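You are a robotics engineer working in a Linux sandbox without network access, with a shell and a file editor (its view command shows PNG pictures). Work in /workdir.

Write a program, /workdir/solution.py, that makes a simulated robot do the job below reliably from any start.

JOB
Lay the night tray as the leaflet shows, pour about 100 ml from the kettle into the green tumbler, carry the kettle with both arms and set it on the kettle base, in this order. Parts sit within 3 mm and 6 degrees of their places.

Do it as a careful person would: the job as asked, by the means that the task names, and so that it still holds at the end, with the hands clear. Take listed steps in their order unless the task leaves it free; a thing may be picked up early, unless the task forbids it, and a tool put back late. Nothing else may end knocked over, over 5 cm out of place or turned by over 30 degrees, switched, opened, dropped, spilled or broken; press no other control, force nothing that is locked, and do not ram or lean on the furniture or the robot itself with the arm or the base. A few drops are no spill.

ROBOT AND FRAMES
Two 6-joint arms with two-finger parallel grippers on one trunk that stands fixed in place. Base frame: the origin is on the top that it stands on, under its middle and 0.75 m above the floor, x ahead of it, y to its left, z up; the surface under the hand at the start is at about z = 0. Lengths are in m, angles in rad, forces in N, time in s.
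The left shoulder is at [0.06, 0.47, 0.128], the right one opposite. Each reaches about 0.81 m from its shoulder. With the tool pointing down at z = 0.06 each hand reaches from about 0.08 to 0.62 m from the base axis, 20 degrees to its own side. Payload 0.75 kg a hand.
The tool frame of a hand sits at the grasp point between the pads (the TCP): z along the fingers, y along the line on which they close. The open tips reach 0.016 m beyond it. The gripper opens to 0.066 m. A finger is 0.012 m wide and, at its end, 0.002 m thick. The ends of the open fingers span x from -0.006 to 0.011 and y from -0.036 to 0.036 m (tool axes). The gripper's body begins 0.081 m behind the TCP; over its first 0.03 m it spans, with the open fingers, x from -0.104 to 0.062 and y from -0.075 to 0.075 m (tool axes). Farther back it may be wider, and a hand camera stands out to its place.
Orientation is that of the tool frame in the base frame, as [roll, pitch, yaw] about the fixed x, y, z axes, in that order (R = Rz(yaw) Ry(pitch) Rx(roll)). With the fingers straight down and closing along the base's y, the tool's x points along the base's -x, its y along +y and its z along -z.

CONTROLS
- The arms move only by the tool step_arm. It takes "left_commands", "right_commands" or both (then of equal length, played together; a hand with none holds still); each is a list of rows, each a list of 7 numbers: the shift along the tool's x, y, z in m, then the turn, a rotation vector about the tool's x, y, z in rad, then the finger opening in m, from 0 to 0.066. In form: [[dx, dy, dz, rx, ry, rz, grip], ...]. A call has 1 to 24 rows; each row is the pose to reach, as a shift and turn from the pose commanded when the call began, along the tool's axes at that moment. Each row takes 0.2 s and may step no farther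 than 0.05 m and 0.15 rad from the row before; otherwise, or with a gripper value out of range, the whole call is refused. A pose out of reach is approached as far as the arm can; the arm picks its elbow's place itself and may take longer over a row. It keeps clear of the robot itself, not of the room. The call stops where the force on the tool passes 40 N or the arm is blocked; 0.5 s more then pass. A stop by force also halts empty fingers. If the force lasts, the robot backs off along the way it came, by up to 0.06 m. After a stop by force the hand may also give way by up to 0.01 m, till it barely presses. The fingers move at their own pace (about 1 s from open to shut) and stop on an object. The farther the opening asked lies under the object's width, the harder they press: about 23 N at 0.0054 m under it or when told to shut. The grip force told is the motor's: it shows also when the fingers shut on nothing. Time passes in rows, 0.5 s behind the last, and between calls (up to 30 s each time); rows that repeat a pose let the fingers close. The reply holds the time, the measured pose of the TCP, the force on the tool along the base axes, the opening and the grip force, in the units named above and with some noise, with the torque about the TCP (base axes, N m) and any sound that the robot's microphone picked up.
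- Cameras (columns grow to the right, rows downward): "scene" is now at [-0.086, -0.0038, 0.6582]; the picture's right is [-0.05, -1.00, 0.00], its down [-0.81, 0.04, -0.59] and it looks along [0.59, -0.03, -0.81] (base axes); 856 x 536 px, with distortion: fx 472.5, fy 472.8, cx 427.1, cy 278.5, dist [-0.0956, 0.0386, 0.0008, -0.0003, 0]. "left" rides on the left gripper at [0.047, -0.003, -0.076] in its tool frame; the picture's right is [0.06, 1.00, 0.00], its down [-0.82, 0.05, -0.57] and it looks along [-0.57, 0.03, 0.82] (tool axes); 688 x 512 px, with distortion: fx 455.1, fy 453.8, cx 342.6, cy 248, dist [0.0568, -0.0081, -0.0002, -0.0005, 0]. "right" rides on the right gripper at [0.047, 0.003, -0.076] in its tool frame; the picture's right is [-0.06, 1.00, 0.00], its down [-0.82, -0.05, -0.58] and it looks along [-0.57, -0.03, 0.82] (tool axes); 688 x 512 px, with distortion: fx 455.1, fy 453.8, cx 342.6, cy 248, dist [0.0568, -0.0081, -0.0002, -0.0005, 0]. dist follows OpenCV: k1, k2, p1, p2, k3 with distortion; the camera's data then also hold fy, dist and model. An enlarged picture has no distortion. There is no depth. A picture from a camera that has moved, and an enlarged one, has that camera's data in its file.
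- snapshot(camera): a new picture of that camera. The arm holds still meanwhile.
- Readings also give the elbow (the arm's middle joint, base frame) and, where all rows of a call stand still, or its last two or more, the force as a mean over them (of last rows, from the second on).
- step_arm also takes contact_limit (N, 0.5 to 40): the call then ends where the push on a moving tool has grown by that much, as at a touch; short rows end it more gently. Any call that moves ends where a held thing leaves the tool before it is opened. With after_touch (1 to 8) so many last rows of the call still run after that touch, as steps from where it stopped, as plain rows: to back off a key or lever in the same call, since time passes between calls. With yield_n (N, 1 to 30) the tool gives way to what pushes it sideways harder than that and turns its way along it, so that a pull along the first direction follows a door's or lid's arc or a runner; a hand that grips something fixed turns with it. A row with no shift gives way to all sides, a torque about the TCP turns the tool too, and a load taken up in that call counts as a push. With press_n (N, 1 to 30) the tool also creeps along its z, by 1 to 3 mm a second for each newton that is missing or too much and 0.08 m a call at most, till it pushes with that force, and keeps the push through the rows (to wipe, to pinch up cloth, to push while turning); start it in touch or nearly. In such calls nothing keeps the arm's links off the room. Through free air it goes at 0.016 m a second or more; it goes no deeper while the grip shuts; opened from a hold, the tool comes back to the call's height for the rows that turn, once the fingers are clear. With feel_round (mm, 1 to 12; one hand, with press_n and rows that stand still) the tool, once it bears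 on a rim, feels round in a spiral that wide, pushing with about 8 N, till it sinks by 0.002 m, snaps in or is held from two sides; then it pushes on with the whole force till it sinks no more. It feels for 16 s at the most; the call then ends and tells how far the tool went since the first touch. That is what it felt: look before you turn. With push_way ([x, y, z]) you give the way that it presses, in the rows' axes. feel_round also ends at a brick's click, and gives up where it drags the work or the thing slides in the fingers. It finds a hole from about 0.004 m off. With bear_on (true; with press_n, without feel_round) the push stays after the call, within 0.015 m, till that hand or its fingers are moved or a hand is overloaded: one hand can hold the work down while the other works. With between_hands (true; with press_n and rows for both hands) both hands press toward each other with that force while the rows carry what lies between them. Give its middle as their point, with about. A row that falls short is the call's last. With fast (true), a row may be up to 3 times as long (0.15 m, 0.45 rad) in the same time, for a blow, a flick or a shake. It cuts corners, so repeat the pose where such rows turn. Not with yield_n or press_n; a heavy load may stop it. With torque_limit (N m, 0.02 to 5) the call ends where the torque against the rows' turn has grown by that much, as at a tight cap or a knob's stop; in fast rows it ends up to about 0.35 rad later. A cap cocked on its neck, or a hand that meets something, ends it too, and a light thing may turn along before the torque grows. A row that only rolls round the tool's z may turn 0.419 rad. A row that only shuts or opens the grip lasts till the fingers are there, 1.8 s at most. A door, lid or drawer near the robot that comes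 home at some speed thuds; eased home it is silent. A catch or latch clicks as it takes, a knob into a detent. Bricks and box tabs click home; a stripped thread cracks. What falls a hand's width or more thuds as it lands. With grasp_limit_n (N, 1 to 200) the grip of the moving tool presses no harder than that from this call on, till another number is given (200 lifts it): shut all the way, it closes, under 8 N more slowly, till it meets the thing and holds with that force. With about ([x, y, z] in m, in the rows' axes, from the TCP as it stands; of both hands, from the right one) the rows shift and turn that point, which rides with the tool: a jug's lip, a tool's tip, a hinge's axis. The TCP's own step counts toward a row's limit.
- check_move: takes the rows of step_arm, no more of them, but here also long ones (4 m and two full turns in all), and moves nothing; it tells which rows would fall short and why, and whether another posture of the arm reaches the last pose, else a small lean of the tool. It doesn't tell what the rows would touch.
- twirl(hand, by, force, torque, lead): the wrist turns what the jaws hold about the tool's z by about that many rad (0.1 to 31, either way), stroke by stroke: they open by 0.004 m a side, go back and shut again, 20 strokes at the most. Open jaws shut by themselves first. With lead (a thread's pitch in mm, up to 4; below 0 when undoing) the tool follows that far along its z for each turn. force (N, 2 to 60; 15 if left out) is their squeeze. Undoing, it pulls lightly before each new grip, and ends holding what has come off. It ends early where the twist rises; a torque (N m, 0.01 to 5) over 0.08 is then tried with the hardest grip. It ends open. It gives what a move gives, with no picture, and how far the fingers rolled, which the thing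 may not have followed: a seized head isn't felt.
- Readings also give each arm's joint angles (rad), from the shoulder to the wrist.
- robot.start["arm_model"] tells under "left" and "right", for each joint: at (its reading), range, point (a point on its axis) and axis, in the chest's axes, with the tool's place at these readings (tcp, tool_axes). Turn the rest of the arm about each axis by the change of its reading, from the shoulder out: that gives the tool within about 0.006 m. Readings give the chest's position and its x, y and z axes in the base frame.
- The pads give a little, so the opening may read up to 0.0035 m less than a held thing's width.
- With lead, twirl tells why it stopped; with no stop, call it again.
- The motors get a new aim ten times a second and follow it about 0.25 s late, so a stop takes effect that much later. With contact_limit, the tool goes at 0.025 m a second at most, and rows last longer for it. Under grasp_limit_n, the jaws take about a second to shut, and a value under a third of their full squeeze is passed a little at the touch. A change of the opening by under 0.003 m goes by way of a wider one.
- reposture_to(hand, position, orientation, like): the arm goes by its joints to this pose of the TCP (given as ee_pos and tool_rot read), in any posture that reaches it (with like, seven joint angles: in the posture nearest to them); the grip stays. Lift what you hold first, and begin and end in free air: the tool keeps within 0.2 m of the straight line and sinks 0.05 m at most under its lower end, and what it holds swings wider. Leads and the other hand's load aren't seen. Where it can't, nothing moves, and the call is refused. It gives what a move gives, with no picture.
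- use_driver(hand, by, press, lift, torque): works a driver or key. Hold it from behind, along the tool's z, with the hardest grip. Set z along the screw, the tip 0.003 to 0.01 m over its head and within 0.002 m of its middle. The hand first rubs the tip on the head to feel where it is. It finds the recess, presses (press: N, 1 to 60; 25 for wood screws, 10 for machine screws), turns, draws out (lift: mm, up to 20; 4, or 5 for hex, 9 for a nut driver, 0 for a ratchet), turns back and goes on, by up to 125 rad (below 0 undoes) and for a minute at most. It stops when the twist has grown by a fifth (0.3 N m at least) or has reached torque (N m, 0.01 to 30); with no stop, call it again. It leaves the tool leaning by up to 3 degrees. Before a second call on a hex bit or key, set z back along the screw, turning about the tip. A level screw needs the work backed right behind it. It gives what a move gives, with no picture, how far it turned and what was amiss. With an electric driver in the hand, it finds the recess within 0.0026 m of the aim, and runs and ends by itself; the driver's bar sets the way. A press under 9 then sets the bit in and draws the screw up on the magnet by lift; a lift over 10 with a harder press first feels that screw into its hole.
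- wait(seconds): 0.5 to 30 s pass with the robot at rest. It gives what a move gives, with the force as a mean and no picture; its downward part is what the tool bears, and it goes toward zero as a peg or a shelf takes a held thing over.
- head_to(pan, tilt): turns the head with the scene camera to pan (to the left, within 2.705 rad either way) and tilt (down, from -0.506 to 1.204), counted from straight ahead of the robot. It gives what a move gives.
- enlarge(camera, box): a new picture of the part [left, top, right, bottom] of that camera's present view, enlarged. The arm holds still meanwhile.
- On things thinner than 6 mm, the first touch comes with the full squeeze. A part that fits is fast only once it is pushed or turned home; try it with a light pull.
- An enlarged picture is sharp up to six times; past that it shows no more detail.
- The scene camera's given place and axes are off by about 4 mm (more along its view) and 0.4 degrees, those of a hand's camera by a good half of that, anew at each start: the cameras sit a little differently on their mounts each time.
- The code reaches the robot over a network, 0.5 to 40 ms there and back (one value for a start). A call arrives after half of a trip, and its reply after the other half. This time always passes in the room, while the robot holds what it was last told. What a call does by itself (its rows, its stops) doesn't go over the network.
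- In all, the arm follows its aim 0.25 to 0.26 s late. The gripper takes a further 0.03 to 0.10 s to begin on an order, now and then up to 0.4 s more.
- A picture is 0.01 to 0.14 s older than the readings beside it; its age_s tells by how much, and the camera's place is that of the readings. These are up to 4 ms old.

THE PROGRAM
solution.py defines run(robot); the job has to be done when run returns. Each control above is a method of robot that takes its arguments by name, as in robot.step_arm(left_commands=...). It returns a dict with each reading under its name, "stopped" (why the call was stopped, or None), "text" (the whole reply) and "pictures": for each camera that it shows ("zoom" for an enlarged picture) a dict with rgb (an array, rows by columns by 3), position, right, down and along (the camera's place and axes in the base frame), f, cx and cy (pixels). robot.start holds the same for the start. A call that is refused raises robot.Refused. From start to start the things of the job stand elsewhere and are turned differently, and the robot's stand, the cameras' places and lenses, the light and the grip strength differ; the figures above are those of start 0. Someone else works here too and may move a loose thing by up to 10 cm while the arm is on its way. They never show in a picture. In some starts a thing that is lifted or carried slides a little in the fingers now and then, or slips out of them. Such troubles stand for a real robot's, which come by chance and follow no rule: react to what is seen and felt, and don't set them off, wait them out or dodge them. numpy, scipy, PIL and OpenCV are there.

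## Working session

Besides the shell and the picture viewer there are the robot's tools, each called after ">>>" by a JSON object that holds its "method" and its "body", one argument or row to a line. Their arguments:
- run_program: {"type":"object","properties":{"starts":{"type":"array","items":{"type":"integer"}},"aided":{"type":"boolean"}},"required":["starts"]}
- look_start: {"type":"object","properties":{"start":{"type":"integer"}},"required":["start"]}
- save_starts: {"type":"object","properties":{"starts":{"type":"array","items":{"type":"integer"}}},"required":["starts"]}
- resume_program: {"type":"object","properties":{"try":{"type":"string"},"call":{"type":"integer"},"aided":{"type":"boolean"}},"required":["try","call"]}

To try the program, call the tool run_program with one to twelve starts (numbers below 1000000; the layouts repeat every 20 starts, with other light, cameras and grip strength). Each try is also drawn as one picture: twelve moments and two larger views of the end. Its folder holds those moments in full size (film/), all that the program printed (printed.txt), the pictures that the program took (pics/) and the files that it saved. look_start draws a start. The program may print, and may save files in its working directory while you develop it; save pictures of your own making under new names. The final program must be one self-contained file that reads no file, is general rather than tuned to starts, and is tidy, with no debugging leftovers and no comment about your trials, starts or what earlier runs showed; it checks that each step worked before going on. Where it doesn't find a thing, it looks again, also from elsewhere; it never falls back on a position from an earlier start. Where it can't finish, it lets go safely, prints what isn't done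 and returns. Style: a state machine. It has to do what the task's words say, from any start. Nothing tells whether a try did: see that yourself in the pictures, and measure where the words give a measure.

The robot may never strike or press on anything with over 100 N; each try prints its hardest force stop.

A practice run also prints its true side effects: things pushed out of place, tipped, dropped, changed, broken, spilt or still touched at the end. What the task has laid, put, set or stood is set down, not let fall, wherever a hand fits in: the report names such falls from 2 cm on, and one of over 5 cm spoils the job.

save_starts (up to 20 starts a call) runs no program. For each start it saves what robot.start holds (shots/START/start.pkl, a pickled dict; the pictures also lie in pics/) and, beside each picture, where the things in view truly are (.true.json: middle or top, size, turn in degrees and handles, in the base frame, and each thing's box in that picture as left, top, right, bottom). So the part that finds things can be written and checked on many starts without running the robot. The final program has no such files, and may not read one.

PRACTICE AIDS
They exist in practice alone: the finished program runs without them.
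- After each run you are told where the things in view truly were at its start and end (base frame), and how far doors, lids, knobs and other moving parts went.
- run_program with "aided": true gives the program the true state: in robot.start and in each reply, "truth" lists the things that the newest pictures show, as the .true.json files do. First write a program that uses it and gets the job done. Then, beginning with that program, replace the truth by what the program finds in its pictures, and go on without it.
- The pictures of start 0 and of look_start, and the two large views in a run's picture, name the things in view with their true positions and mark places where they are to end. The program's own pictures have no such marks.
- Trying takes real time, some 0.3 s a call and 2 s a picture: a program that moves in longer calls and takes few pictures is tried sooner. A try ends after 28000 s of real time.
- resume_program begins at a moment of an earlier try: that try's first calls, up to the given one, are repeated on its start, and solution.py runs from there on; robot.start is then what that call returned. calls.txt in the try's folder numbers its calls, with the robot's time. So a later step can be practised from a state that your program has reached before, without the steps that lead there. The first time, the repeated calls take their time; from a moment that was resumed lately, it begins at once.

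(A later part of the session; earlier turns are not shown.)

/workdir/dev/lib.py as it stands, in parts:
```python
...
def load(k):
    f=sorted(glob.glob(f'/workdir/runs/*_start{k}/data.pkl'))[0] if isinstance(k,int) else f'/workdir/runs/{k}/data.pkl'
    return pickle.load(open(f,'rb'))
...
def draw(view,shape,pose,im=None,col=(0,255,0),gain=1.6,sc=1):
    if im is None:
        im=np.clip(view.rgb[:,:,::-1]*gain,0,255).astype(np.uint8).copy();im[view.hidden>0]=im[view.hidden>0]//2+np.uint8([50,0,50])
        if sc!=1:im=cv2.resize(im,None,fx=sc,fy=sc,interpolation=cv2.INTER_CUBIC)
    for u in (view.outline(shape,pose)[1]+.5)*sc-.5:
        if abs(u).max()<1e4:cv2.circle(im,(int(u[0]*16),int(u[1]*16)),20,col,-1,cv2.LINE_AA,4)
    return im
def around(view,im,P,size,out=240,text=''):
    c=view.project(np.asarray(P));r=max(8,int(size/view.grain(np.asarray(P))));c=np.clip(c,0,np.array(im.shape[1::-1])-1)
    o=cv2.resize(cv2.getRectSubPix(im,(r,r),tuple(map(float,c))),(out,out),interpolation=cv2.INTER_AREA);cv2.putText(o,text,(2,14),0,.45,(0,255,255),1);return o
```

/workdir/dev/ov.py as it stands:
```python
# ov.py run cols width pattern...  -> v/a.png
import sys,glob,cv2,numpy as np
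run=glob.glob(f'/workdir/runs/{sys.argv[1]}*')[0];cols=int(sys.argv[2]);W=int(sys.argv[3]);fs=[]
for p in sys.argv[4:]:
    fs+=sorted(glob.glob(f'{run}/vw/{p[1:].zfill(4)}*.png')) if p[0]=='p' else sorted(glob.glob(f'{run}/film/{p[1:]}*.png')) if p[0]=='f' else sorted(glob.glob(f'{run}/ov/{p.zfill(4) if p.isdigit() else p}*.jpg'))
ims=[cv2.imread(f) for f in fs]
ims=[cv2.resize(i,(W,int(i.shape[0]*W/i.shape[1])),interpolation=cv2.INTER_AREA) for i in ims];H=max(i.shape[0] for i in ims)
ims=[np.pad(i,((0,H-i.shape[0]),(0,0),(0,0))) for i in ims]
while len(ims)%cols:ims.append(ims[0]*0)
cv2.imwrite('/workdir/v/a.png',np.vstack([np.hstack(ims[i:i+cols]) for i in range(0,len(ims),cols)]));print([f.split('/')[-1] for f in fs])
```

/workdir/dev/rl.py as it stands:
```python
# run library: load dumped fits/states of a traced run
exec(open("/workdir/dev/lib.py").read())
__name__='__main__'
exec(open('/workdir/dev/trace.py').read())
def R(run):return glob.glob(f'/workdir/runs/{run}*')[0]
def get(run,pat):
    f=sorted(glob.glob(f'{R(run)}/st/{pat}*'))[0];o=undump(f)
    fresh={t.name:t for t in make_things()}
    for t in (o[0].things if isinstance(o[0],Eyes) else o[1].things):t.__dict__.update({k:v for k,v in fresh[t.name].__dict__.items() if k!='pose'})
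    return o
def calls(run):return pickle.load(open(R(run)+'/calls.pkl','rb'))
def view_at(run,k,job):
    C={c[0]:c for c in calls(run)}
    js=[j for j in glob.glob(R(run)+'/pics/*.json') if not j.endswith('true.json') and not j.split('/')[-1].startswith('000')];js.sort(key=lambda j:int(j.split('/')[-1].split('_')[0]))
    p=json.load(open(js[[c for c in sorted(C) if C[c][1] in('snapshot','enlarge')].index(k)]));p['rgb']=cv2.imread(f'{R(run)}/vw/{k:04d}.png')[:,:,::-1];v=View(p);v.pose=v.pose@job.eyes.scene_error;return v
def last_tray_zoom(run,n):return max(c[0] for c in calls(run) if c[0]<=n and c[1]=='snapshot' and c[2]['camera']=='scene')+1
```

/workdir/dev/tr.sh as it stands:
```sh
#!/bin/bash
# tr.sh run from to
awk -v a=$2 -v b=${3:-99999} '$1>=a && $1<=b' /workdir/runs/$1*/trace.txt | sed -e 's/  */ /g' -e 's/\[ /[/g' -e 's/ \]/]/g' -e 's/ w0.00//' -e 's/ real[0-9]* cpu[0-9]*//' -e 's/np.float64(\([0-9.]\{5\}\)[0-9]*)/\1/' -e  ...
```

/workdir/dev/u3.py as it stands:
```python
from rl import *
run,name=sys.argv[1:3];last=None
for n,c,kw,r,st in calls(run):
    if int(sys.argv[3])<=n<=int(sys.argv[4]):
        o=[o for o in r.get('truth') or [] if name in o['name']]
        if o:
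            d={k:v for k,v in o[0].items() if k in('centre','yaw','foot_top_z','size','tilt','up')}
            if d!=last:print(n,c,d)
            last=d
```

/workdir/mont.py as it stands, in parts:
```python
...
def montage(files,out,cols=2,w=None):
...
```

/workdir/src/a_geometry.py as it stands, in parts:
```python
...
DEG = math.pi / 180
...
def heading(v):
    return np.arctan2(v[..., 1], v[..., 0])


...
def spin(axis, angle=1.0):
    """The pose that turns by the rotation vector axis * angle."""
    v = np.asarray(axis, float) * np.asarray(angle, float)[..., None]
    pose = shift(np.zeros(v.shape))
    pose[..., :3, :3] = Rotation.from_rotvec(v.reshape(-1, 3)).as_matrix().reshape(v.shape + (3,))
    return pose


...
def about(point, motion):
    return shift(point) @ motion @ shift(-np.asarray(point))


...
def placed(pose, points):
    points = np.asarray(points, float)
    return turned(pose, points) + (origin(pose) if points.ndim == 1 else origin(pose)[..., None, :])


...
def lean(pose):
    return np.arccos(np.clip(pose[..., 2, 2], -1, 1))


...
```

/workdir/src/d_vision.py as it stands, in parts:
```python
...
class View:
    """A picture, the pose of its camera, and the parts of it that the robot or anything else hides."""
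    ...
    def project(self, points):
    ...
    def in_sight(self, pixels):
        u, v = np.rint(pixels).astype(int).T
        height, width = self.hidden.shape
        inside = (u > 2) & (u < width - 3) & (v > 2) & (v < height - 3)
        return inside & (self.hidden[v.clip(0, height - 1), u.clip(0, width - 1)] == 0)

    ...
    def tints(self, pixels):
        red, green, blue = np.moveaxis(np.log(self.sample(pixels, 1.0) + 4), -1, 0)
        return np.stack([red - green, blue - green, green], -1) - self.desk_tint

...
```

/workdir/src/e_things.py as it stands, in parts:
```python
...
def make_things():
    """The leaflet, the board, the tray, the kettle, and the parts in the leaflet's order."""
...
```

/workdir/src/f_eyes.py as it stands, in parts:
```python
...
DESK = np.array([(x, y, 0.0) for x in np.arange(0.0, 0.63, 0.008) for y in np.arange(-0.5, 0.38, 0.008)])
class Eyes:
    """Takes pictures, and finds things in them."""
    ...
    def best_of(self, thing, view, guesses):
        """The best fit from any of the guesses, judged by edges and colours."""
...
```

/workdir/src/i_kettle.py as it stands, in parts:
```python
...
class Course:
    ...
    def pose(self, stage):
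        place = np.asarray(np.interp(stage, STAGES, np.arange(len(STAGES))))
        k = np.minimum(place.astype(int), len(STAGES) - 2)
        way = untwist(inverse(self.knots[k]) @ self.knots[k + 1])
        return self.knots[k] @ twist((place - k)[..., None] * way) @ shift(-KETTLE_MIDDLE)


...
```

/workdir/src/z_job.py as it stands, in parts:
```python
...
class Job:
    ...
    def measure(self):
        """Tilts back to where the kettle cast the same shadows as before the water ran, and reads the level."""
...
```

View /workdir/v/a.png

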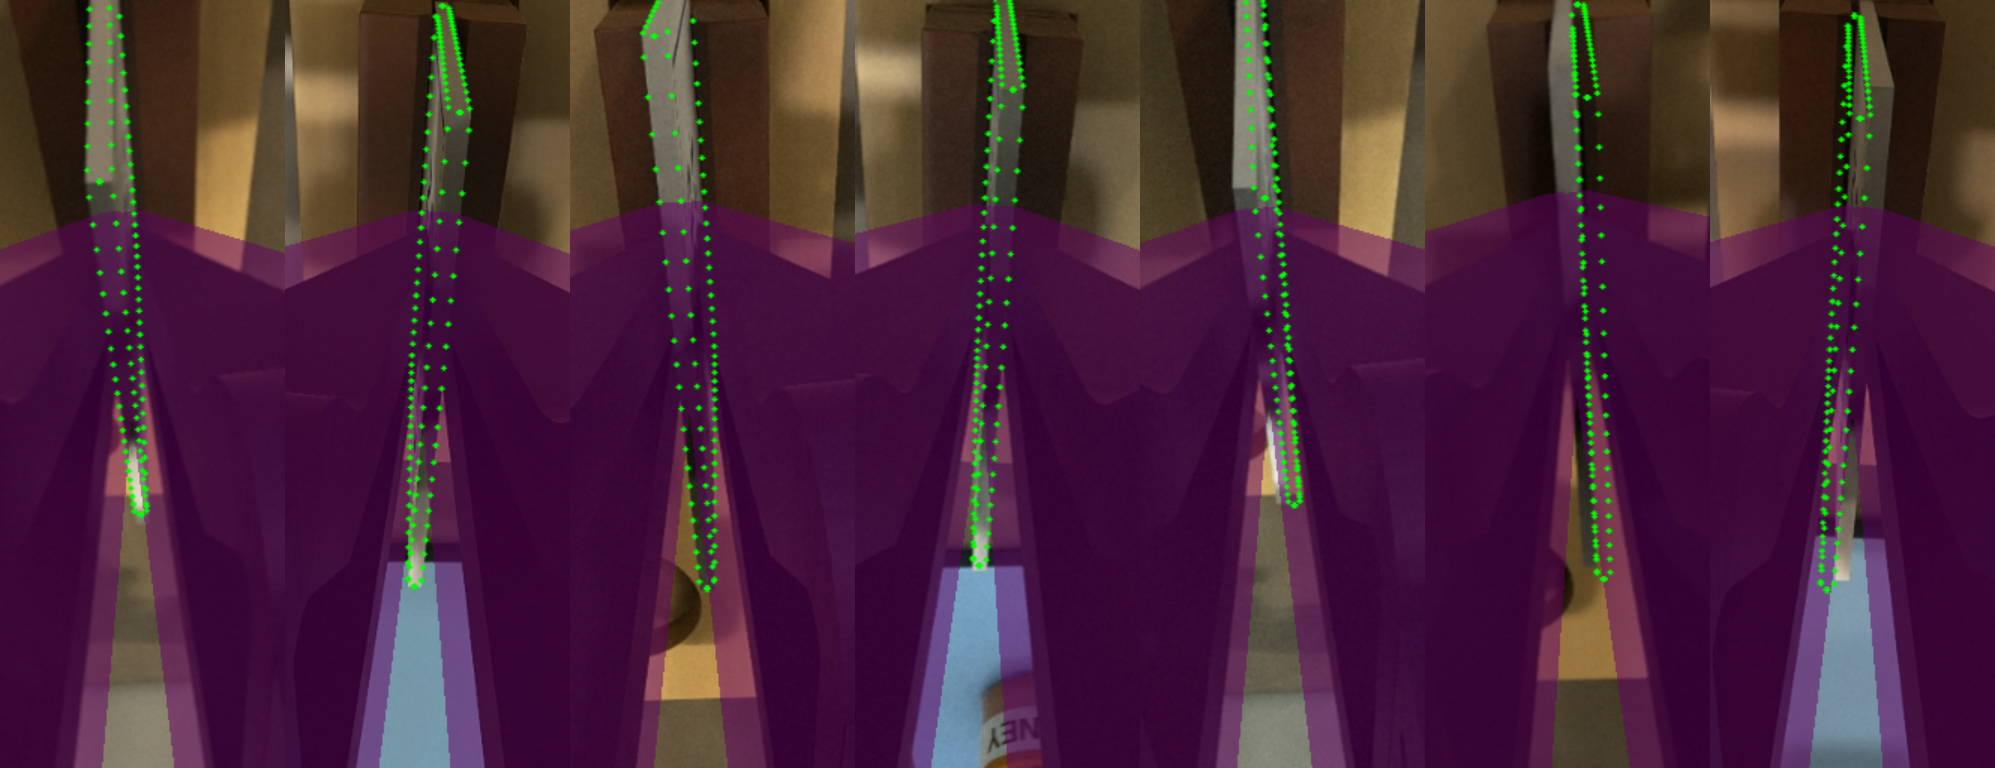

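```bash
cd /workdir; dev/tr.sh 015_start43 131 185 | grep -v "match tray" | head -40 | cut -c1-150; echo; dev/tr.sh 015_start48 155 295 | grep -v -e "match tray" -e "match card" | cut -c1-140
```

```text
 131 match card holder q0.75 seen81 [-0.5 -0.3 -0.1]mm [0.2 -0.1 -0.2]deg
 131 match card q0.20 seen442 [-16. 0.2 0.2]mm [-4.4 -0.3 -0.]deg
 131 CHOOSE card clock244
 132 plan tin right cost1.0 final1 lean10>10 h46 roll0 from[226.4 -216.7 7.9] to[290. 51.3 5.]
 132 REACH tin clock244
 134 match_before_hand tin q0.77 seen196 [0.1 1.3 -0.6]mm [0.5 0.2 0.1]deg
 135 settle 1 calls [0.9 0.6 1.6] [-0.1 -0. 0.]
 135 GRASP tin clock251
 136 settle 1 calls [-0. -0.6 1.6] [0.4 -0.2 -0.1]
 137 match tin q0.86 seen220 [0.8 -0.3 0.6]mm [-0.3 -0.6 -0.1]deg
 139 grip (0.0,) ['43.0 31.0N']
 139 LIFT tin clock256
 142 match_held tin q0.85 seen245 [0.4 -0.4 0.1]mm [-0.3 -0.2 -0.]deg
 142 CARRY tin clock258
 142 plan tin right cost0.7 final1 lean9>10 h46 roll0 from[224.8 -217.6 43.1] to[290. 51.3 5.]
 145 ALIGN tin clock266
 148 match_held tin q0.83 seen298 [-1. 0.4 -6.4]mm [0.5 1.8 0.1]deg
 148 TROUBLE the right arm cannot reach along that line
 148 RECOVER tin clock268
 151 match_held tin q0.84 seen298 [-0. 0. -0.]mm [0.1 0. -0.]deg
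 151 TROUBLE the right arm cannot reach along that line
 151 RECOVER tin clock270
 154 match_held tin q0.84 seen298 [0. 0. 0.]mm [0. -0. 0.1]deg
 154 TROUBLE the right arm cannot reach along that line
 154 RECOVER tin clock271
 157 match_held tin q0.84 seen298 [-0. 0. 0.]mm [0. 0. -0.]deg
 157 TROUBLE the right arm cannot reach along that line
 157 RECOVER tin clock272
 160 match_held tin q0.84 seen298 [0. 0. 0.]mm [-0. -0. 0.]deg
 160 TROUBLE the right arm cannot reach along that line
 160 RECOVER tin clock274
 163 match_held tin q0.84 seen298 [0. -0. -0.]mm [-0. 0. -0.]deg
 163 TROUBLE the right arm cannot reach along that line
 163 RECOVER tin clock275
 166 match_held tin q0.83 seen298 [-0. 0. -0.]mm [0. 0. -0.]deg
 166 TROUBLE the right arm cannot reach along that line
 166 RECOVER tin clock276
 169 match_held tin q0.83 seen298 [-0. -0. 0.]mm [-0. -0. -0.]deg
 169 TROUBLE the right arm cannot reach along that line
 169 RECOVER tin clock278

 155 CHOOSE card clock254
 156 plan tin right cost2.8 final0 lean1>0 h46 roll0 from[369. -185.9 -0.5] to[125. -5. 0.]
 156 REACH tin clock254
 158 match_before_hand tin q0.81 seen233 [1.9 1.8 -0.1]mm [0.4 -0.9 0.3]deg
 159 settle 1 calls [0.8 0. 1.5] [0. -0.2 -0.4]
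 159 GRASP tin clock264
 160 settle 1 calls [0.3 0.5 1.5] [0.2 0.1 0.3]
 161 match tin q0.81 seen214 [0.2 -0.1 0.6]mm [-0.2 0.1 -0.1]deg
 163 grip (0.0,) ['43.3 21.5N']
 163 LIFT tin clock269
 166 match_held tin q0.82 seen300 [-1.7 0.3 0.1]mm [0.2 0.2 -0.1]deg
 166 CARRY tin clock271
 166 plan tin right cost2.4 final0 lean0>0 h46 roll0 from[366.4 -185.7 37.3] to[125. -5. 0.]
 168 ALIGN tin clock277
 171 match_held tin q0.82 seen177 [0. 0. -0.1]mm [0. -0. -0.]deg
 171 INSERT tin clock278
 172 settle 1 calls [0.2 0.6 0.8] [0.1 0.1 0.2]
 175 match_held tin q0.83 seen177 [-0. 0.1 0.1]mm [0.1 -0. 0.1]deg
 175 RELEASE tin clock281
 177 grip (0.061,) ['62.2 0.0N']
 178 LOOK tin clock285
 181 CHOOSE tin clock290
 182 plan tin left cost0.6 final1 lean0>0 h46 roll0 from[125.4 -4.2 0.2] to[290.5 114.9 5.]
 182 REACH tin clock290
 184 match_before_hand tin q0.79 seen239 [1.5 -0.2 -2.7]mm [-1.2 -0.1 0.2]deg
 185 settle 1 calls [-0.5 0.1 2.5] [-0.3 -0.1 0.]
 185 GRASP tin clock300
 186 settle 1 calls [0.2 -0.1 1.2] [0.2 -0.1 0.2]
 187 match tin q0.79 seen209 [-0.6 0.4 2.8]mm [0.7 0. 0.1]deg
 189 grip (0.0,) ['43.3 20.7N']
 189 LIFT tin clock305
 192 match_held tin q0.80 seen173 [1.1 0.8 0.5]mm [0.5 -0.5 -0.1]deg
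 192 CARRY tin clock306
 192 plan tin left cost0.4 final1 lean1>1 h43 roll0 from[125.6 -6. 36.7] to[290.5 114.9 5.]
 195 ALIGN tin clock314
 198 match_held tin q0.83 seen296 [0.1 0.6 -0.2]mm [0.6 -0. 0.3]deg
 198 INSERT tin clock315
 201 settle 3 calls [0.6 0.6 1.4] [-0.2 0. 0.1]
 207 match_held tin q0.81 seen167 [-0.5 -0.4 0.3]mm [-0.1 0.4 -0.2]deg
 207 RELEASE tin clock325
 209 grip (0.061,) ['62.2 0.1N']
 210 LOOK tin clock330
 213 match tin q0.65 seen188 [-0.3 -0.9 -0.5]mm [-1. 1. 0.4]deg
 213 CHOOSE tin clock334
 214 plan honey jar right cost1.2 final1 lean10>10 h34 roll0 from[237.7 -128.4 8.1] to[286.2 38.1 4.9]
 214 REACH honey jar clock334
 216 match_before_hand honey jar q0.72 seen373 [0. 0.2 0.4]mm [-0.9 0.1 -0.2]deg
 217 settle 1 calls [0.7 1. 1.9] [0.3 0.1 0.1]
 217 GRASP honey jar clock342
 218 settle 1 calls [-1.4 0.1 0.9] [0. -0. 0.4]
 219 match honey jar q0.77 seen323 [-0.1 -0. -0.3]mm [0.7 -0.1 -0.]deg
 221 grip (0.0,) ['36.7 21.0N']
 221 LIFT honey jar clock347
 224 match_held honey jar q0.81 seen218 [-0.7 0.5 0.3]mm [0.4 -0.3 -0.]deg
 224 CARRY honey jar clock349
 224 plan honey jar right cost0.9 final1 lean9>10 h33 roll0 from[235.8 -128.1 46.5] to[286.2 38.1 4.9]
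 225 ALIGN honey jar clock353
 228 match_held honey jar q0.81 seen219 [-0. 0.1 0.]mm [0.1 0.1 -0.]deg
 228 INSERT honey jar clock354
 229 settle 1 calls [0.1 -0.3 0.6] [-0.1 0.1 0.]
 235 match_held honey jar q0.74 seen213 [-0.4 -0. 0.1]mm [0. 0.6 0.]deg
 235 RELEASE honey jar clock362
 237 grip (0.056,) ['56.7 0.1N']
 238 LOOK honey jar clock367
 242 match tin q0.62 seen203 [-0.3 -0.9 -0.5]mm [-1. 1. 0.3]deg
 242 match honey jar q0.71 seen338 [-0.4 -0.3 -0.2]mm [0. -0.4 -0.]deg
 242 CHOOSE honey jar clock373
 243 plan tumbler left cost3.5 final1 lean50>40 h88 roll12 from[488.8 -70.2 30.1] to[273.4 200.6 4.8]
 243 REACH tumbler clock373
 246 match_before_hand tumbler q0.44 seen347 [2.8 0.3 4.9]mm [-1.2 -2.4 -0.2]deg
 248 match_before_hand tumbler q0.49 seen408 [0.7 -1. -8.8]mm [-0.8 -2.1 -0.1]deg
 251 settle 3 calls [-1.3 0.9 0.8] [0. -0. 0.1]
 251 GRASP tumbler clock389
 254 settle 3 calls [-1.3 -0.3 1.5] [0.2 -0.1 -0.1]
 255 match tumbler q0.54 seen260 [1.4 2.9 -1.2]mm [1. -1.1 -0.]deg
 257 grip (0.0,) ['54.2 20.5N']
 257 LIFT tumbler clock396
 260 match_held tumbler q0.67 seen238 [-16.6 -0.7 -3.9]mm [1.1 9.2 -0.1]deg
 260 CARRY tumbler clock398
 260 plan tumbler left cost0.6 final1 lean55>31 h95 roll0 from[499.7 -87.2 49.1] to[273.4 200.6 4.8]
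 262 ALIGN tumbler clock407
 265 match_held tumbler q0.61 seen299 [-0. -0.2 0.4]mm [-0.1 0. 0.]deg
 265 INSERT tumbler clock408
 270 settle 5 calls [-0. 0.7 1.7] [0. 0. -0.]
 276 match_held tumbler q0.66 seen241 [-2.2 -0.2 0.6]mm [0. 1.2 -0.]deg
 276 RELEASE tumbler clock420
 278 grip (0.066,) ['65.9 0.1N']
 279 LOOK tumbler clock425
 283 match tin q0.27 seen210 [-0.1 -0.1 -0.2]mm [0.3 0.4 0.3]deg
 283 match honey jar q0.70 seen336 [-0.5 -0.3 -0.2]mm [-0. -0.3 -0.]deg
 283 match tumbler q0.14 seen433 [-0. -0.3 0.]mm [-0.4 0.1 -0.]deg
 283 not confirmed: tin q0.69
 284 not confirmed: tin q0.38
 285 measure tin q0.18 w0.11 seen184 [-18.7, -166.8, 33.9]), 'lean10')
 286 measure tin q0.55 w0.21 seen129 [263. , 69.2, 49.]), 'lean173')
 287 measure tin q0.51 w0.15 seen148 [237. , 111.6, 53.3]), 'lean23')
 287 not confirmed: tumbler q0.18
 288 not confirmed: tumbler q0.16
 289 measure tumbler q0.50 w0.43 seen384 [245.7, 261.3, 45.6]), 'lean91')
 289 CHOOSE tumbler clock432
 290 plan tin None
 290 plan tin None
 290 TROUBLE no way to take the tin
 290 RECOVER tin clock432
 290 LOOK tin clock432
 292 match honey jar q0.75 seen204 [-0.5 -0.3 -0.2]mm [0. -0.5 -0.]deg
 292 not confirmed: tin q0.60
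 293 CHOOSE tin clock432
 294 plan tin None
 294 plan tin None
 294 TROUBLE no way to take the tin
 294 RECOVER tin clock432
 294 LOOK tin clock432
```

```bash
cd /workdir; python dev/u3.py 015_start48 "tumbler" 243 285 | cut -c1-150 | sed -e "s/'size': \[[^]]*\],//"; python dev/u3.py 015_start48 "camomile" 205 285 | cut -c1-150 | sed -e "s/'size': \[[^]]*\],//"; python dev/ov.py 015_start48 2 950 0246_match_bef 0255_match_tum 0260_match_held 0265_match_held 0276_match_held p281
```

```text
243 enlarge {'centre': [0.434, -0.079, 0.028],  'yaw': -86.0, 'tilt': 88, 'foot_top_z': [-0.014, 0.069]}
256 step_arm {'centre': [0.434, -0.081, 0.027],  'yaw': -85.0, 'tilt': 88, 'foot_top_z': [-0.014, 0.068]}
258 step_arm {'centre': [0.434, -0.079, 0.058],  'yaw': -85.0, 'tilt': 89, 'foot_top_z': [0.017, 0.099]}
261 step_arm {'centre': [0.388, 0.064, 0.088],  'yaw': -119.0, 'tilt': 117, 'foot_top_z': [0.027, 0.148]}
262 step_arm {'centre': [0.28, 0.193, 0.115],  'yaw': -178.0, 'tilt': 171, 'foot_top_z': [0.054, 0.176]}
263 step_arm {'centre': [0.278, 0.19, 0.105],  'yaw': -179.0, 'tilt': 172, 'foot_top_z': [0.046, 0.164]}
266 step_arm {'centre': [0.278, 0.189, 0.094],  'yaw': -179.0, 'tilt': 172, 'foot_top_z': [0.034, 0.153]}
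267 step_arm {'centre': [0.277, 0.191, 0.099],  'yaw': -179.0, 'tilt': 172, 'foot_top_z': [0.04, 0.158]}
268 step_arm {'centre': [0.277, 0.191, 0.093],  'yaw': -179.0, 'tilt': 172, 'foot_top_z': [0.034, 0.153]}
269 step_arm {'centre': [0.276, 0.192, 0.098],  'yaw': -179.0, 'tilt': 173, 'foot_top_z': [0.039, 0.157]}
270 step_arm {'centre': [0.276, 0.19, 0.094],  'yaw': -179.0, 'tilt': 172, 'foot_top_z': [0.034, 0.153]}
271 step_arm {'centre': [0.276, 0.189, 0.082],  'yaw': -179.0, 'tilt': 172, 'foot_top_z': [0.023, 0.142]}
272 step_arm {'centre': [0.274, 0.187, 0.08],  'yaw': -179.0, 'tilt': 172, 'foot_top_z': [0.021, 0.14]}
273 step_arm {'centre': [0.276, 0.194, 0.074],  'yaw': -178.0, 'tilt': 171, 'foot_top_z': [0.013, 0.135]}
274 step_arm {'centre': [0.276, 0.194, 0.072],  'yaw': -178.0, 'tilt': 170, 'foot_top_z': [0.011, 0.133]}
277 step_arm {'centre': [0.275, 0.202, 0.07],  'yaw': -178.0, 'tilt': 163, 'foot_top_z': [0.007, 0.134]}
278 wait {'centre': [0.275, 0.202, 0.07],  'yaw': -178.0, 'tilt': 162, 'foot_top_z': [0.007, 0.134]}
279 step_arm {'centre': [0.248, 0.268, 0.039],  'yaw': -157.0, 'tilt': 74, 'foot_top_z': [-0.013, 0.09]}
205 step_arm {'centre': [0.292, 0.115, 0.036],  'yaw': 175.0, 'tilt': 1, 'foot_top_z': [0.005, 0.068]}
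208 step_arm {'centre': [0.292, 0.115, 0.036],  'yaw': 175.0, 'tilt': 0, 'foot_top_z': [0.005, 0.067]}
262 step_arm {'centre': [0.288, 0.115, 0.039],  'yaw': 175.0, 'tilt': 11, 'foot_top_z': [0.004, 0.074]}
277 step_arm {'centre': [0.288, 0.115, 0.039],  'yaw': 175.0, 'tilt': 10, 'foot_top_z': [0.004, 0.074]}
['0246_match_before_hand_tumbler.jpg', '0255_match_tumbler.jpg', '0260_match_held_tumbler.jpg', '0265_match_held_tumbler.jpg', '0276_match_held_tumbler.jpg']
```

View /workdir/v/a.png

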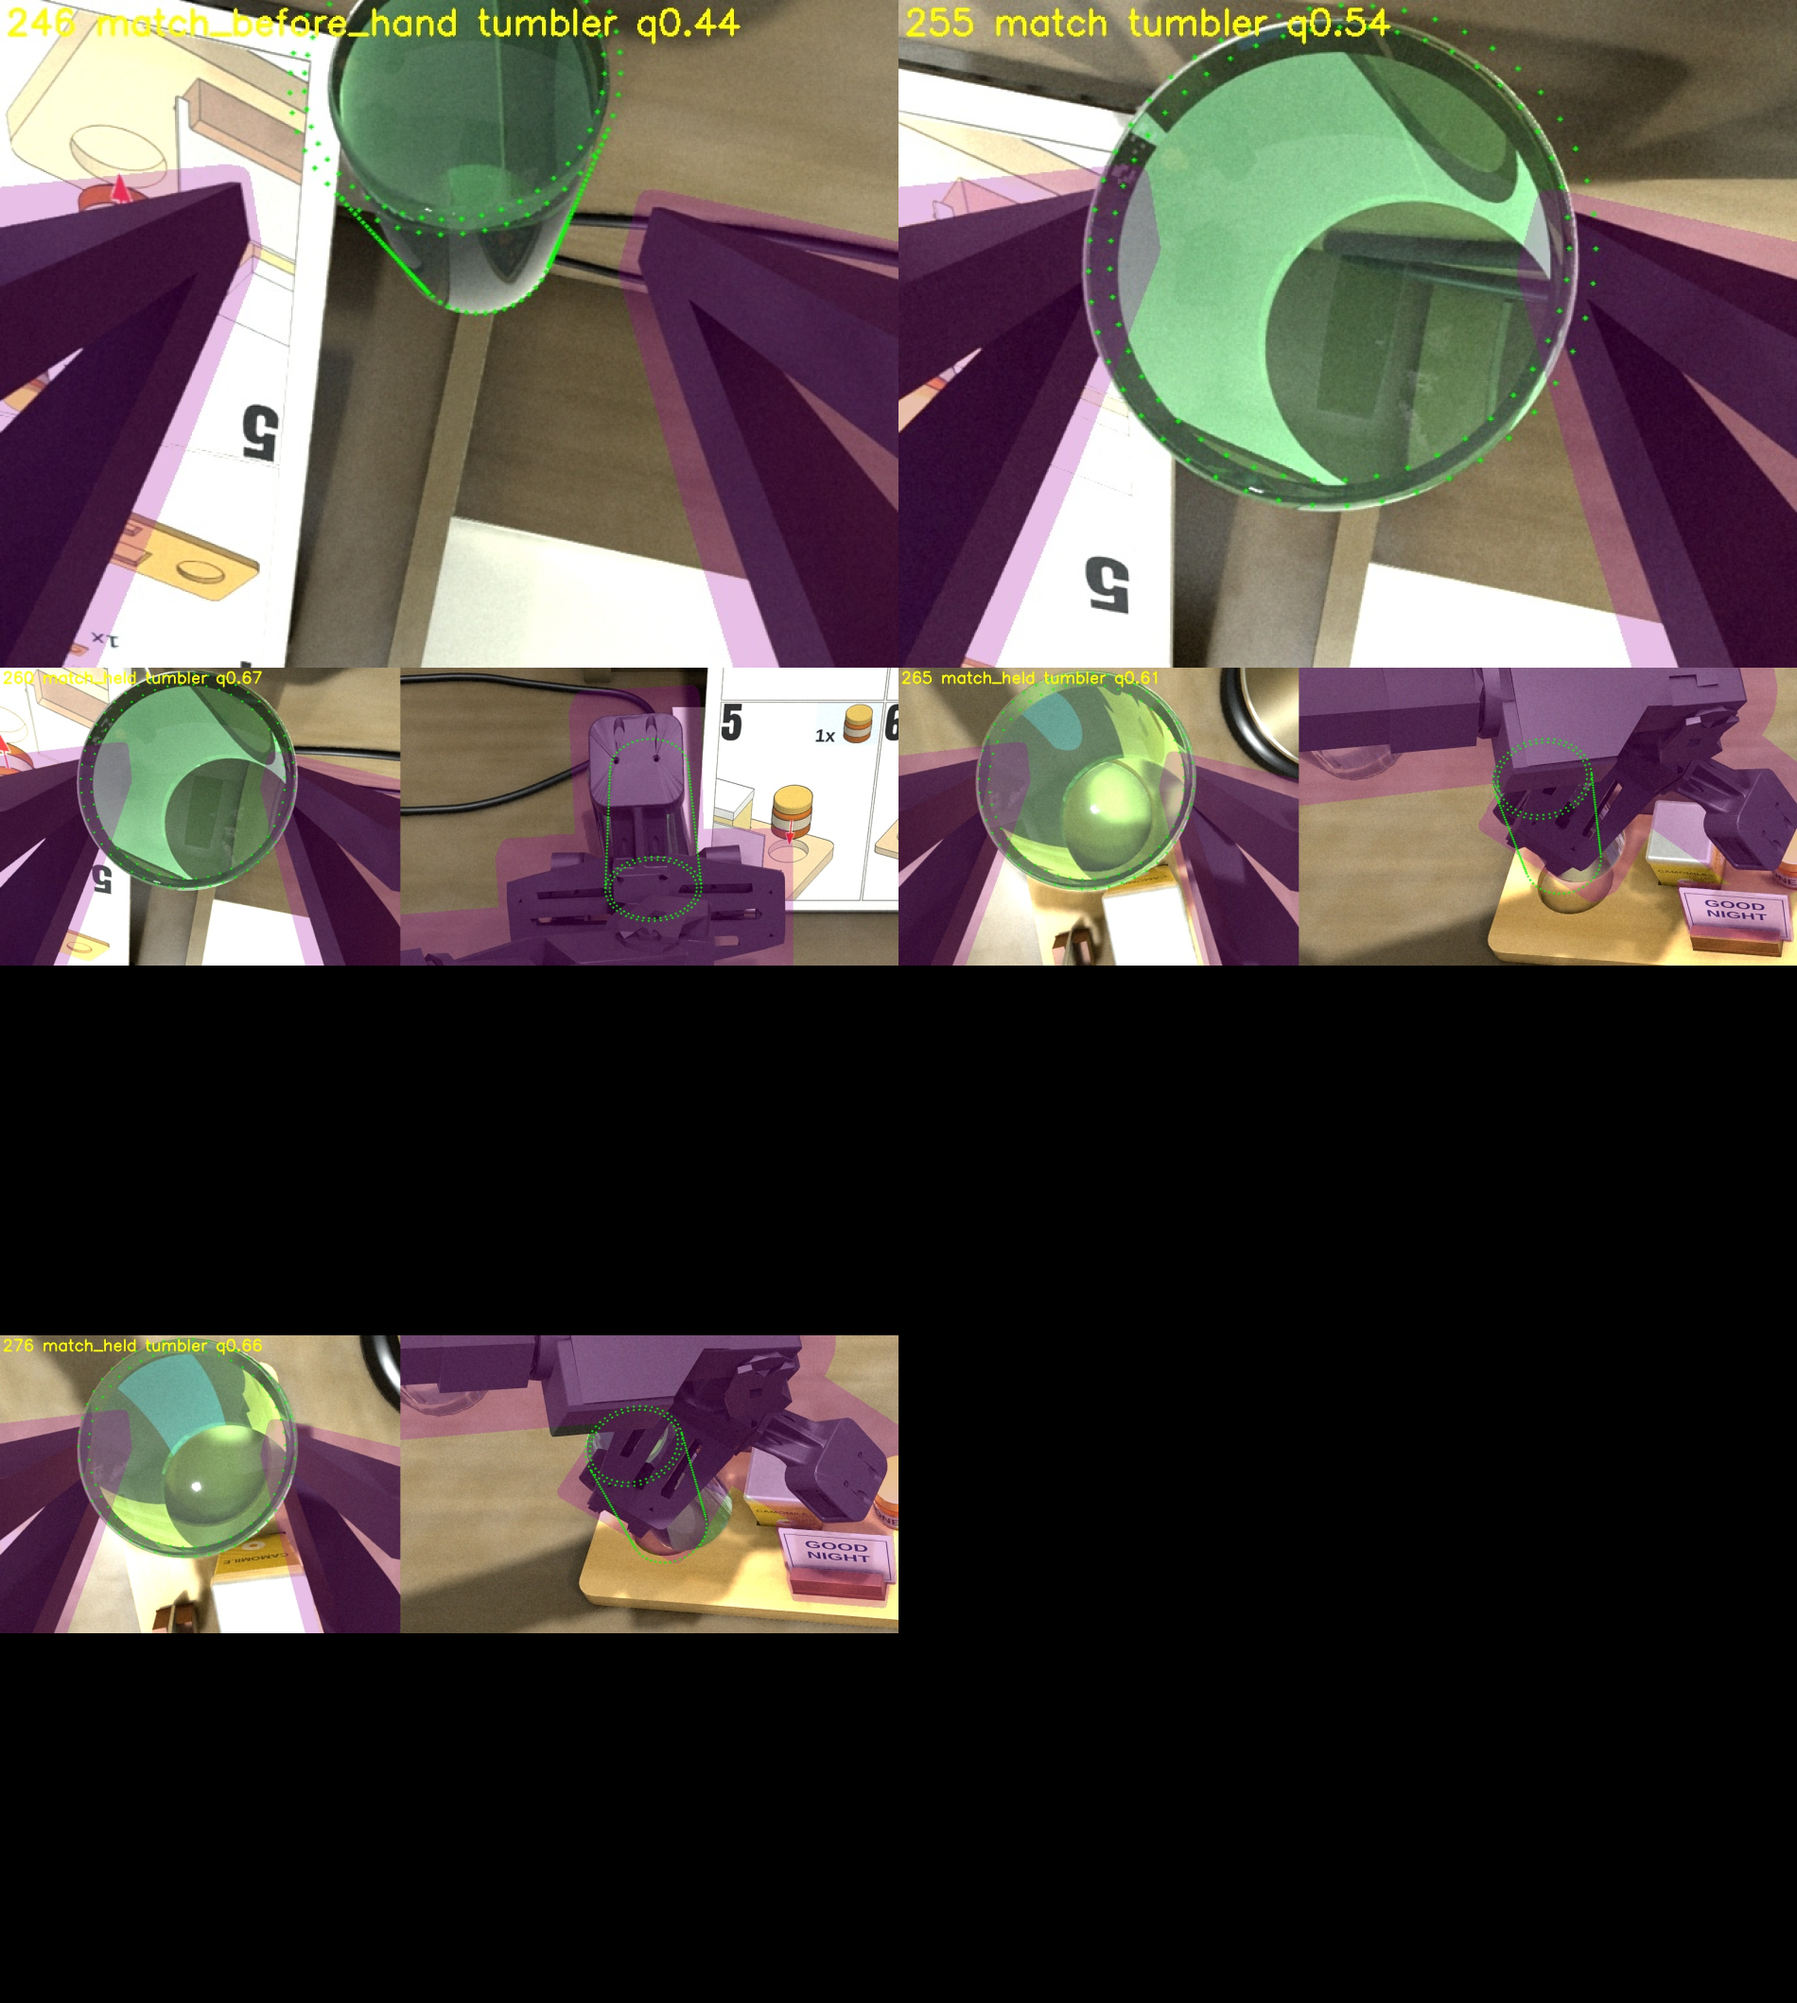

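```bash
cd /workdir; cat dev/t3.py; grep -n tumbler runs/015_start48/trace.txt | head -5; ls runs/015_start48/st | grep -i tumbler | head; ls runs/*/st/*measure_tumbler* | head -40
```

```text
from lib import *
NAMES={'leaflet':'night tray leaflet','board':'night board','tray':'bamboo night tray','kettle':'kettle','card holder':'card holder','card':'good night card','tin':'camomile tin','honey jar':'mini honey jar','tumbler':'green tumbler'}
def fakezoom(p,box):
    k=856/(box[2]-box[0]);z=dict(position=p['position'],right=p['right'],down=p['down'],along=p['along'],f=p['f']*k,cx=(p['cx']-box[0])*k,cy=(p['cy']-box[1])*k,rgb=np.zeros((537,856,3)))
    w=View(z);u=np.stack(np.meshgrid(np.arange(856),np.arange(537)),-1).reshape(-1,2);uv=View(p).project(origin(w.pose)+w.rays(u)).reshape(537,856,2).astype(np.float32)
    z['rgb']=cv2.remap(p['rgb'],uv[...,0],uv[...,1],cv2.INTER_LANCZOS4);return z
class Replay:
    def __init__(s,k):
        s.D=load(k);s.start=dict(s.D['shots'][0]['r'],pictures=Fake(k%20).start['pictures']);s.n=0
    def snapshot(s,camera):return dict(pictures={'scene':s.D['shots'][0]['pic']})
    def enlarge(s,camera,box):
        s.n+=1;p=s.D['shots'][0]['pic'];v=View(p);ray=v.rays([(box[0]+box[2])/2,(box[1]+box[3])/2])[0];P=origin(v.pose)+ray*.7
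        for z in s.D['shots'][1:]:
            w=View(z['pic'])
            if norm(w.project(P)-[428,268])<130 and abs(np.log(w.focal[0]/(p['f']*856/(box[2]-box[0]))))<.7:return dict(pictures={'zoom':z['pic']})
        return dict(pictures={'zoom':fakezoom(p,box)})
if __name__=='__main__':
  ims=[];out={};O=pickle.load(open('dev/t1.pkl','rb'))
  last={};mn=Eyes.measure
  def spy(s,t,*a,**k):m=mn(s,t,*a,**k);last.setdefault('m',[]).append(m);return m
  Eyes.measure=spy
  for k in ([int(a) for a in sys.argv[1:]] or ZOOMED):
    r=Replay(k);rig=Rig(r);things=make_things();eyes=Eyes(rig,things);c=camera_pose(r.D['shots'][0]['pic']);eyes.scene_error=inverse(c)@O[k]['C']@c
    v=eyes.overview();T=dict(truth(k%20));T.update({o['name']:o for o in r.D['shots'][0]['truth']});line=str(k);im=None;t0=time.time()
    for t in things:
        if t.name=='card':t.pose=things[1].pose@RACK
        r.n=0;last['m']=[];ok=eyes.find(t,v);o=T.get(NAMES[t.name] if t.name!='kettle' else 'kettle base');q=' '.join(f'{m.quality*100:.0f}/{m.worth*100:.0f}' for m in last['m'][-r.n:])
        if ok:
            im=draw(v,t.shape,t.pose,im);e=norm(((t.middle() if isinstance(t,Part) else origin(t.pose))-o['centre'])[:3 if isinstance(t,Part) else 2])*1e3 if o else -1
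            line+=f"|{t.name[:3]} {q} e{e:.0f}"+(f" t{lean(t.pose)/DEG:.0f}" if lean(t.pose)>.05 else '')+('' if eyes.confirm(t,v) else '?')
        else:line+=f'|{t.name} LOST {q}'
    print(line,round(time.time()-t0));ims.append(im[80:,100:]);out[k]={t.name:t.pose for t in things}
  if len(sys.argv)==1:pickle.dump(out,open('dev/t3.pkl','wb'))
  montage(ims[:4],'v/a.png',2,None)
11:  15    measure tumbler q0.47 w0.37 seen521 (array([434.6, -78.6,  29.6]), 'lean90')
453: 243    plan tumbler left cost3.5 final1 lean50>40 h88 roll12 from[488.8 -70.2  30.1] to[273.4 200.6   4.8]
454: 243 REACH tumbler clock373 real1055 cpu54
455: 246    match_before_hand tumbler q0.44 w0.00 seen347 [2.8 0.3 4.9]mm [-1.2 -2.4 -0.2]deg
456: 248    match_before_hand tumbler q0.49 w0.00 seen408 [ 0.7 -1.  -8.8]mm [-0.8 -2.1 -0.1]deg
f0015_measure_tumbler.pkl
f0246_match_before_hand_tumbler.pkl
f0248_match_before_hand_tumbler.pkl
f0255_match_tumbler.pkl
f0260_match_held_tumbler.pkl
f0265_match_held_tumbler.pkl
f0276_match_held_tumbler.pkl
f0283_match_tumbler.pkl
f0289_measure_tumbler.pkl
runs/013_start49/st/f0016_measure_tumbler.pkl
runs/014_start41/st/f0016_measure_tumbler.pkl
runs/014_start42/st/f0016_measure_tumbler.pkl
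runs/014_start49/st/f0016_measure_tumbler.pkl
runs/014_start57/st/f0016_measure_tumbler.pkl
runs/015_start40/st/f0015_measure_tumbler.pkl
runs/015_start43/st/f0015_measure_tumbler.pkl
runs/015_start45/st/f0015_measure_tumbler.pkl
runs/015_start48/st/f0015_measure_tumbler.pkl
runs/015_start48/st/f0289_measure_tumbler.pkl
runs/015_start49/st/f0015_measure_tumbler.pkl
runs/015_start52/st/f0015_measure_tumbler.pkl
```

```bash
cd /workdir; cat > dev/c3.py <<'E'
from rl import *
import t3
np.set_printoptions(precision=1)
cases=[]
for run,f in (('015_start48','f0015_measure_tumbler'),('014_start41','f0016_measure_tumbler'),('015_start48','f0289_measure_tumbler')):
    eyes,th,a,kw=get(run,f);cases.append((run,eyes,th,a[0],a[1]))
for k in (21,28,31,33):
    D=load(k);z=[s for s in D['shots'][1:] if 'tumbler' in s['tag']][0];v=View(z['pic']);o=[o for o in D['shots'][0]['truth'] if 'tumbler' in o['name']][0]
    things=make_things();eyes=Eyes(None,things);ov=View(D['shots'][0]['pic']);px=ov.project(DESK[(np.abs(DESK[:, :2] - [0.32, 0]) < [0.22, 0.4]).all(1)]);v.desk_tint=np.median(ov.tints(px[None,ov.in_sight(px)])[0],0)
    cases.append((str(k),eyes,things[-1],v,np.array(o['centre'])));print(k,o['yaw'],o['tilt'])
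ims=[]
for name,eyes,th,view,spot in cases:
    m=eyes.measure(th,view,spot)
    flip=m.pose@about(th.shape.middle,spin(Y,math.pi))
    nudges = about(th.shape.middle, spin([0 * X, X, -X, Y, -Y], 4 * DEG))
    m2=eyes.best_of(th,view,flip@nudges)
    print(name,[(round(x.quality,2),round(x.worth,2),round(lean(x.pose)/DEG),round(heading(x.pose[:3,2])/DEG)) for x in (m,m2)])
    for x in (m,m2):
        im=draw(view,th.shape,x.pose,gain=min(2.5,120/view.rgb.mean()));ims.append(around(view,im,placed(m.pose,th.shape.middle),.15,400,f'{name} {x.quality:.2f}'))
montage(ims,'v/a.png',4,None)
E
python dev/c3.py
```

```text
21 80.0 88
28 -86.0 88
31 -78.0 88
33 -101.0 88
015_start48 [(np.float64(0.47), np.float64(0.37), 90, -171), (np.float64(0.53), np.float64(0.41), 91, 5)]
014_start41 [(np.float64(0.63), np.float64(0.46), 89, -180), (np.float64(0.49), np.float64(0.34), 90, 4)]
015_start48 [(np.float64(0.5), np.float64(0.43), 91, -61), (np.float64(0.47), np.float64(0.4), 89, 124)]
21 [(np.float64(0.56), np.float64(0.41), 89, 179), (np.float64(0.5), np.float64(0.38), 95, 2)]
28 [(np.float64(0.47), np.float64(0.38), 91, -171), (np.float64(0.63), np.float64(0.49), 88, 5)]
31 [(np.float64(0.58), np.float64(0.43), 91, 11), (np.float64(0.48), np.float64(0.36), 95, -170)]
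33 [(np.float64(0.63), np.float64(0.45), 87, 172), (np.float64(0.47), np.float64(0.34), 89, -4)]
```

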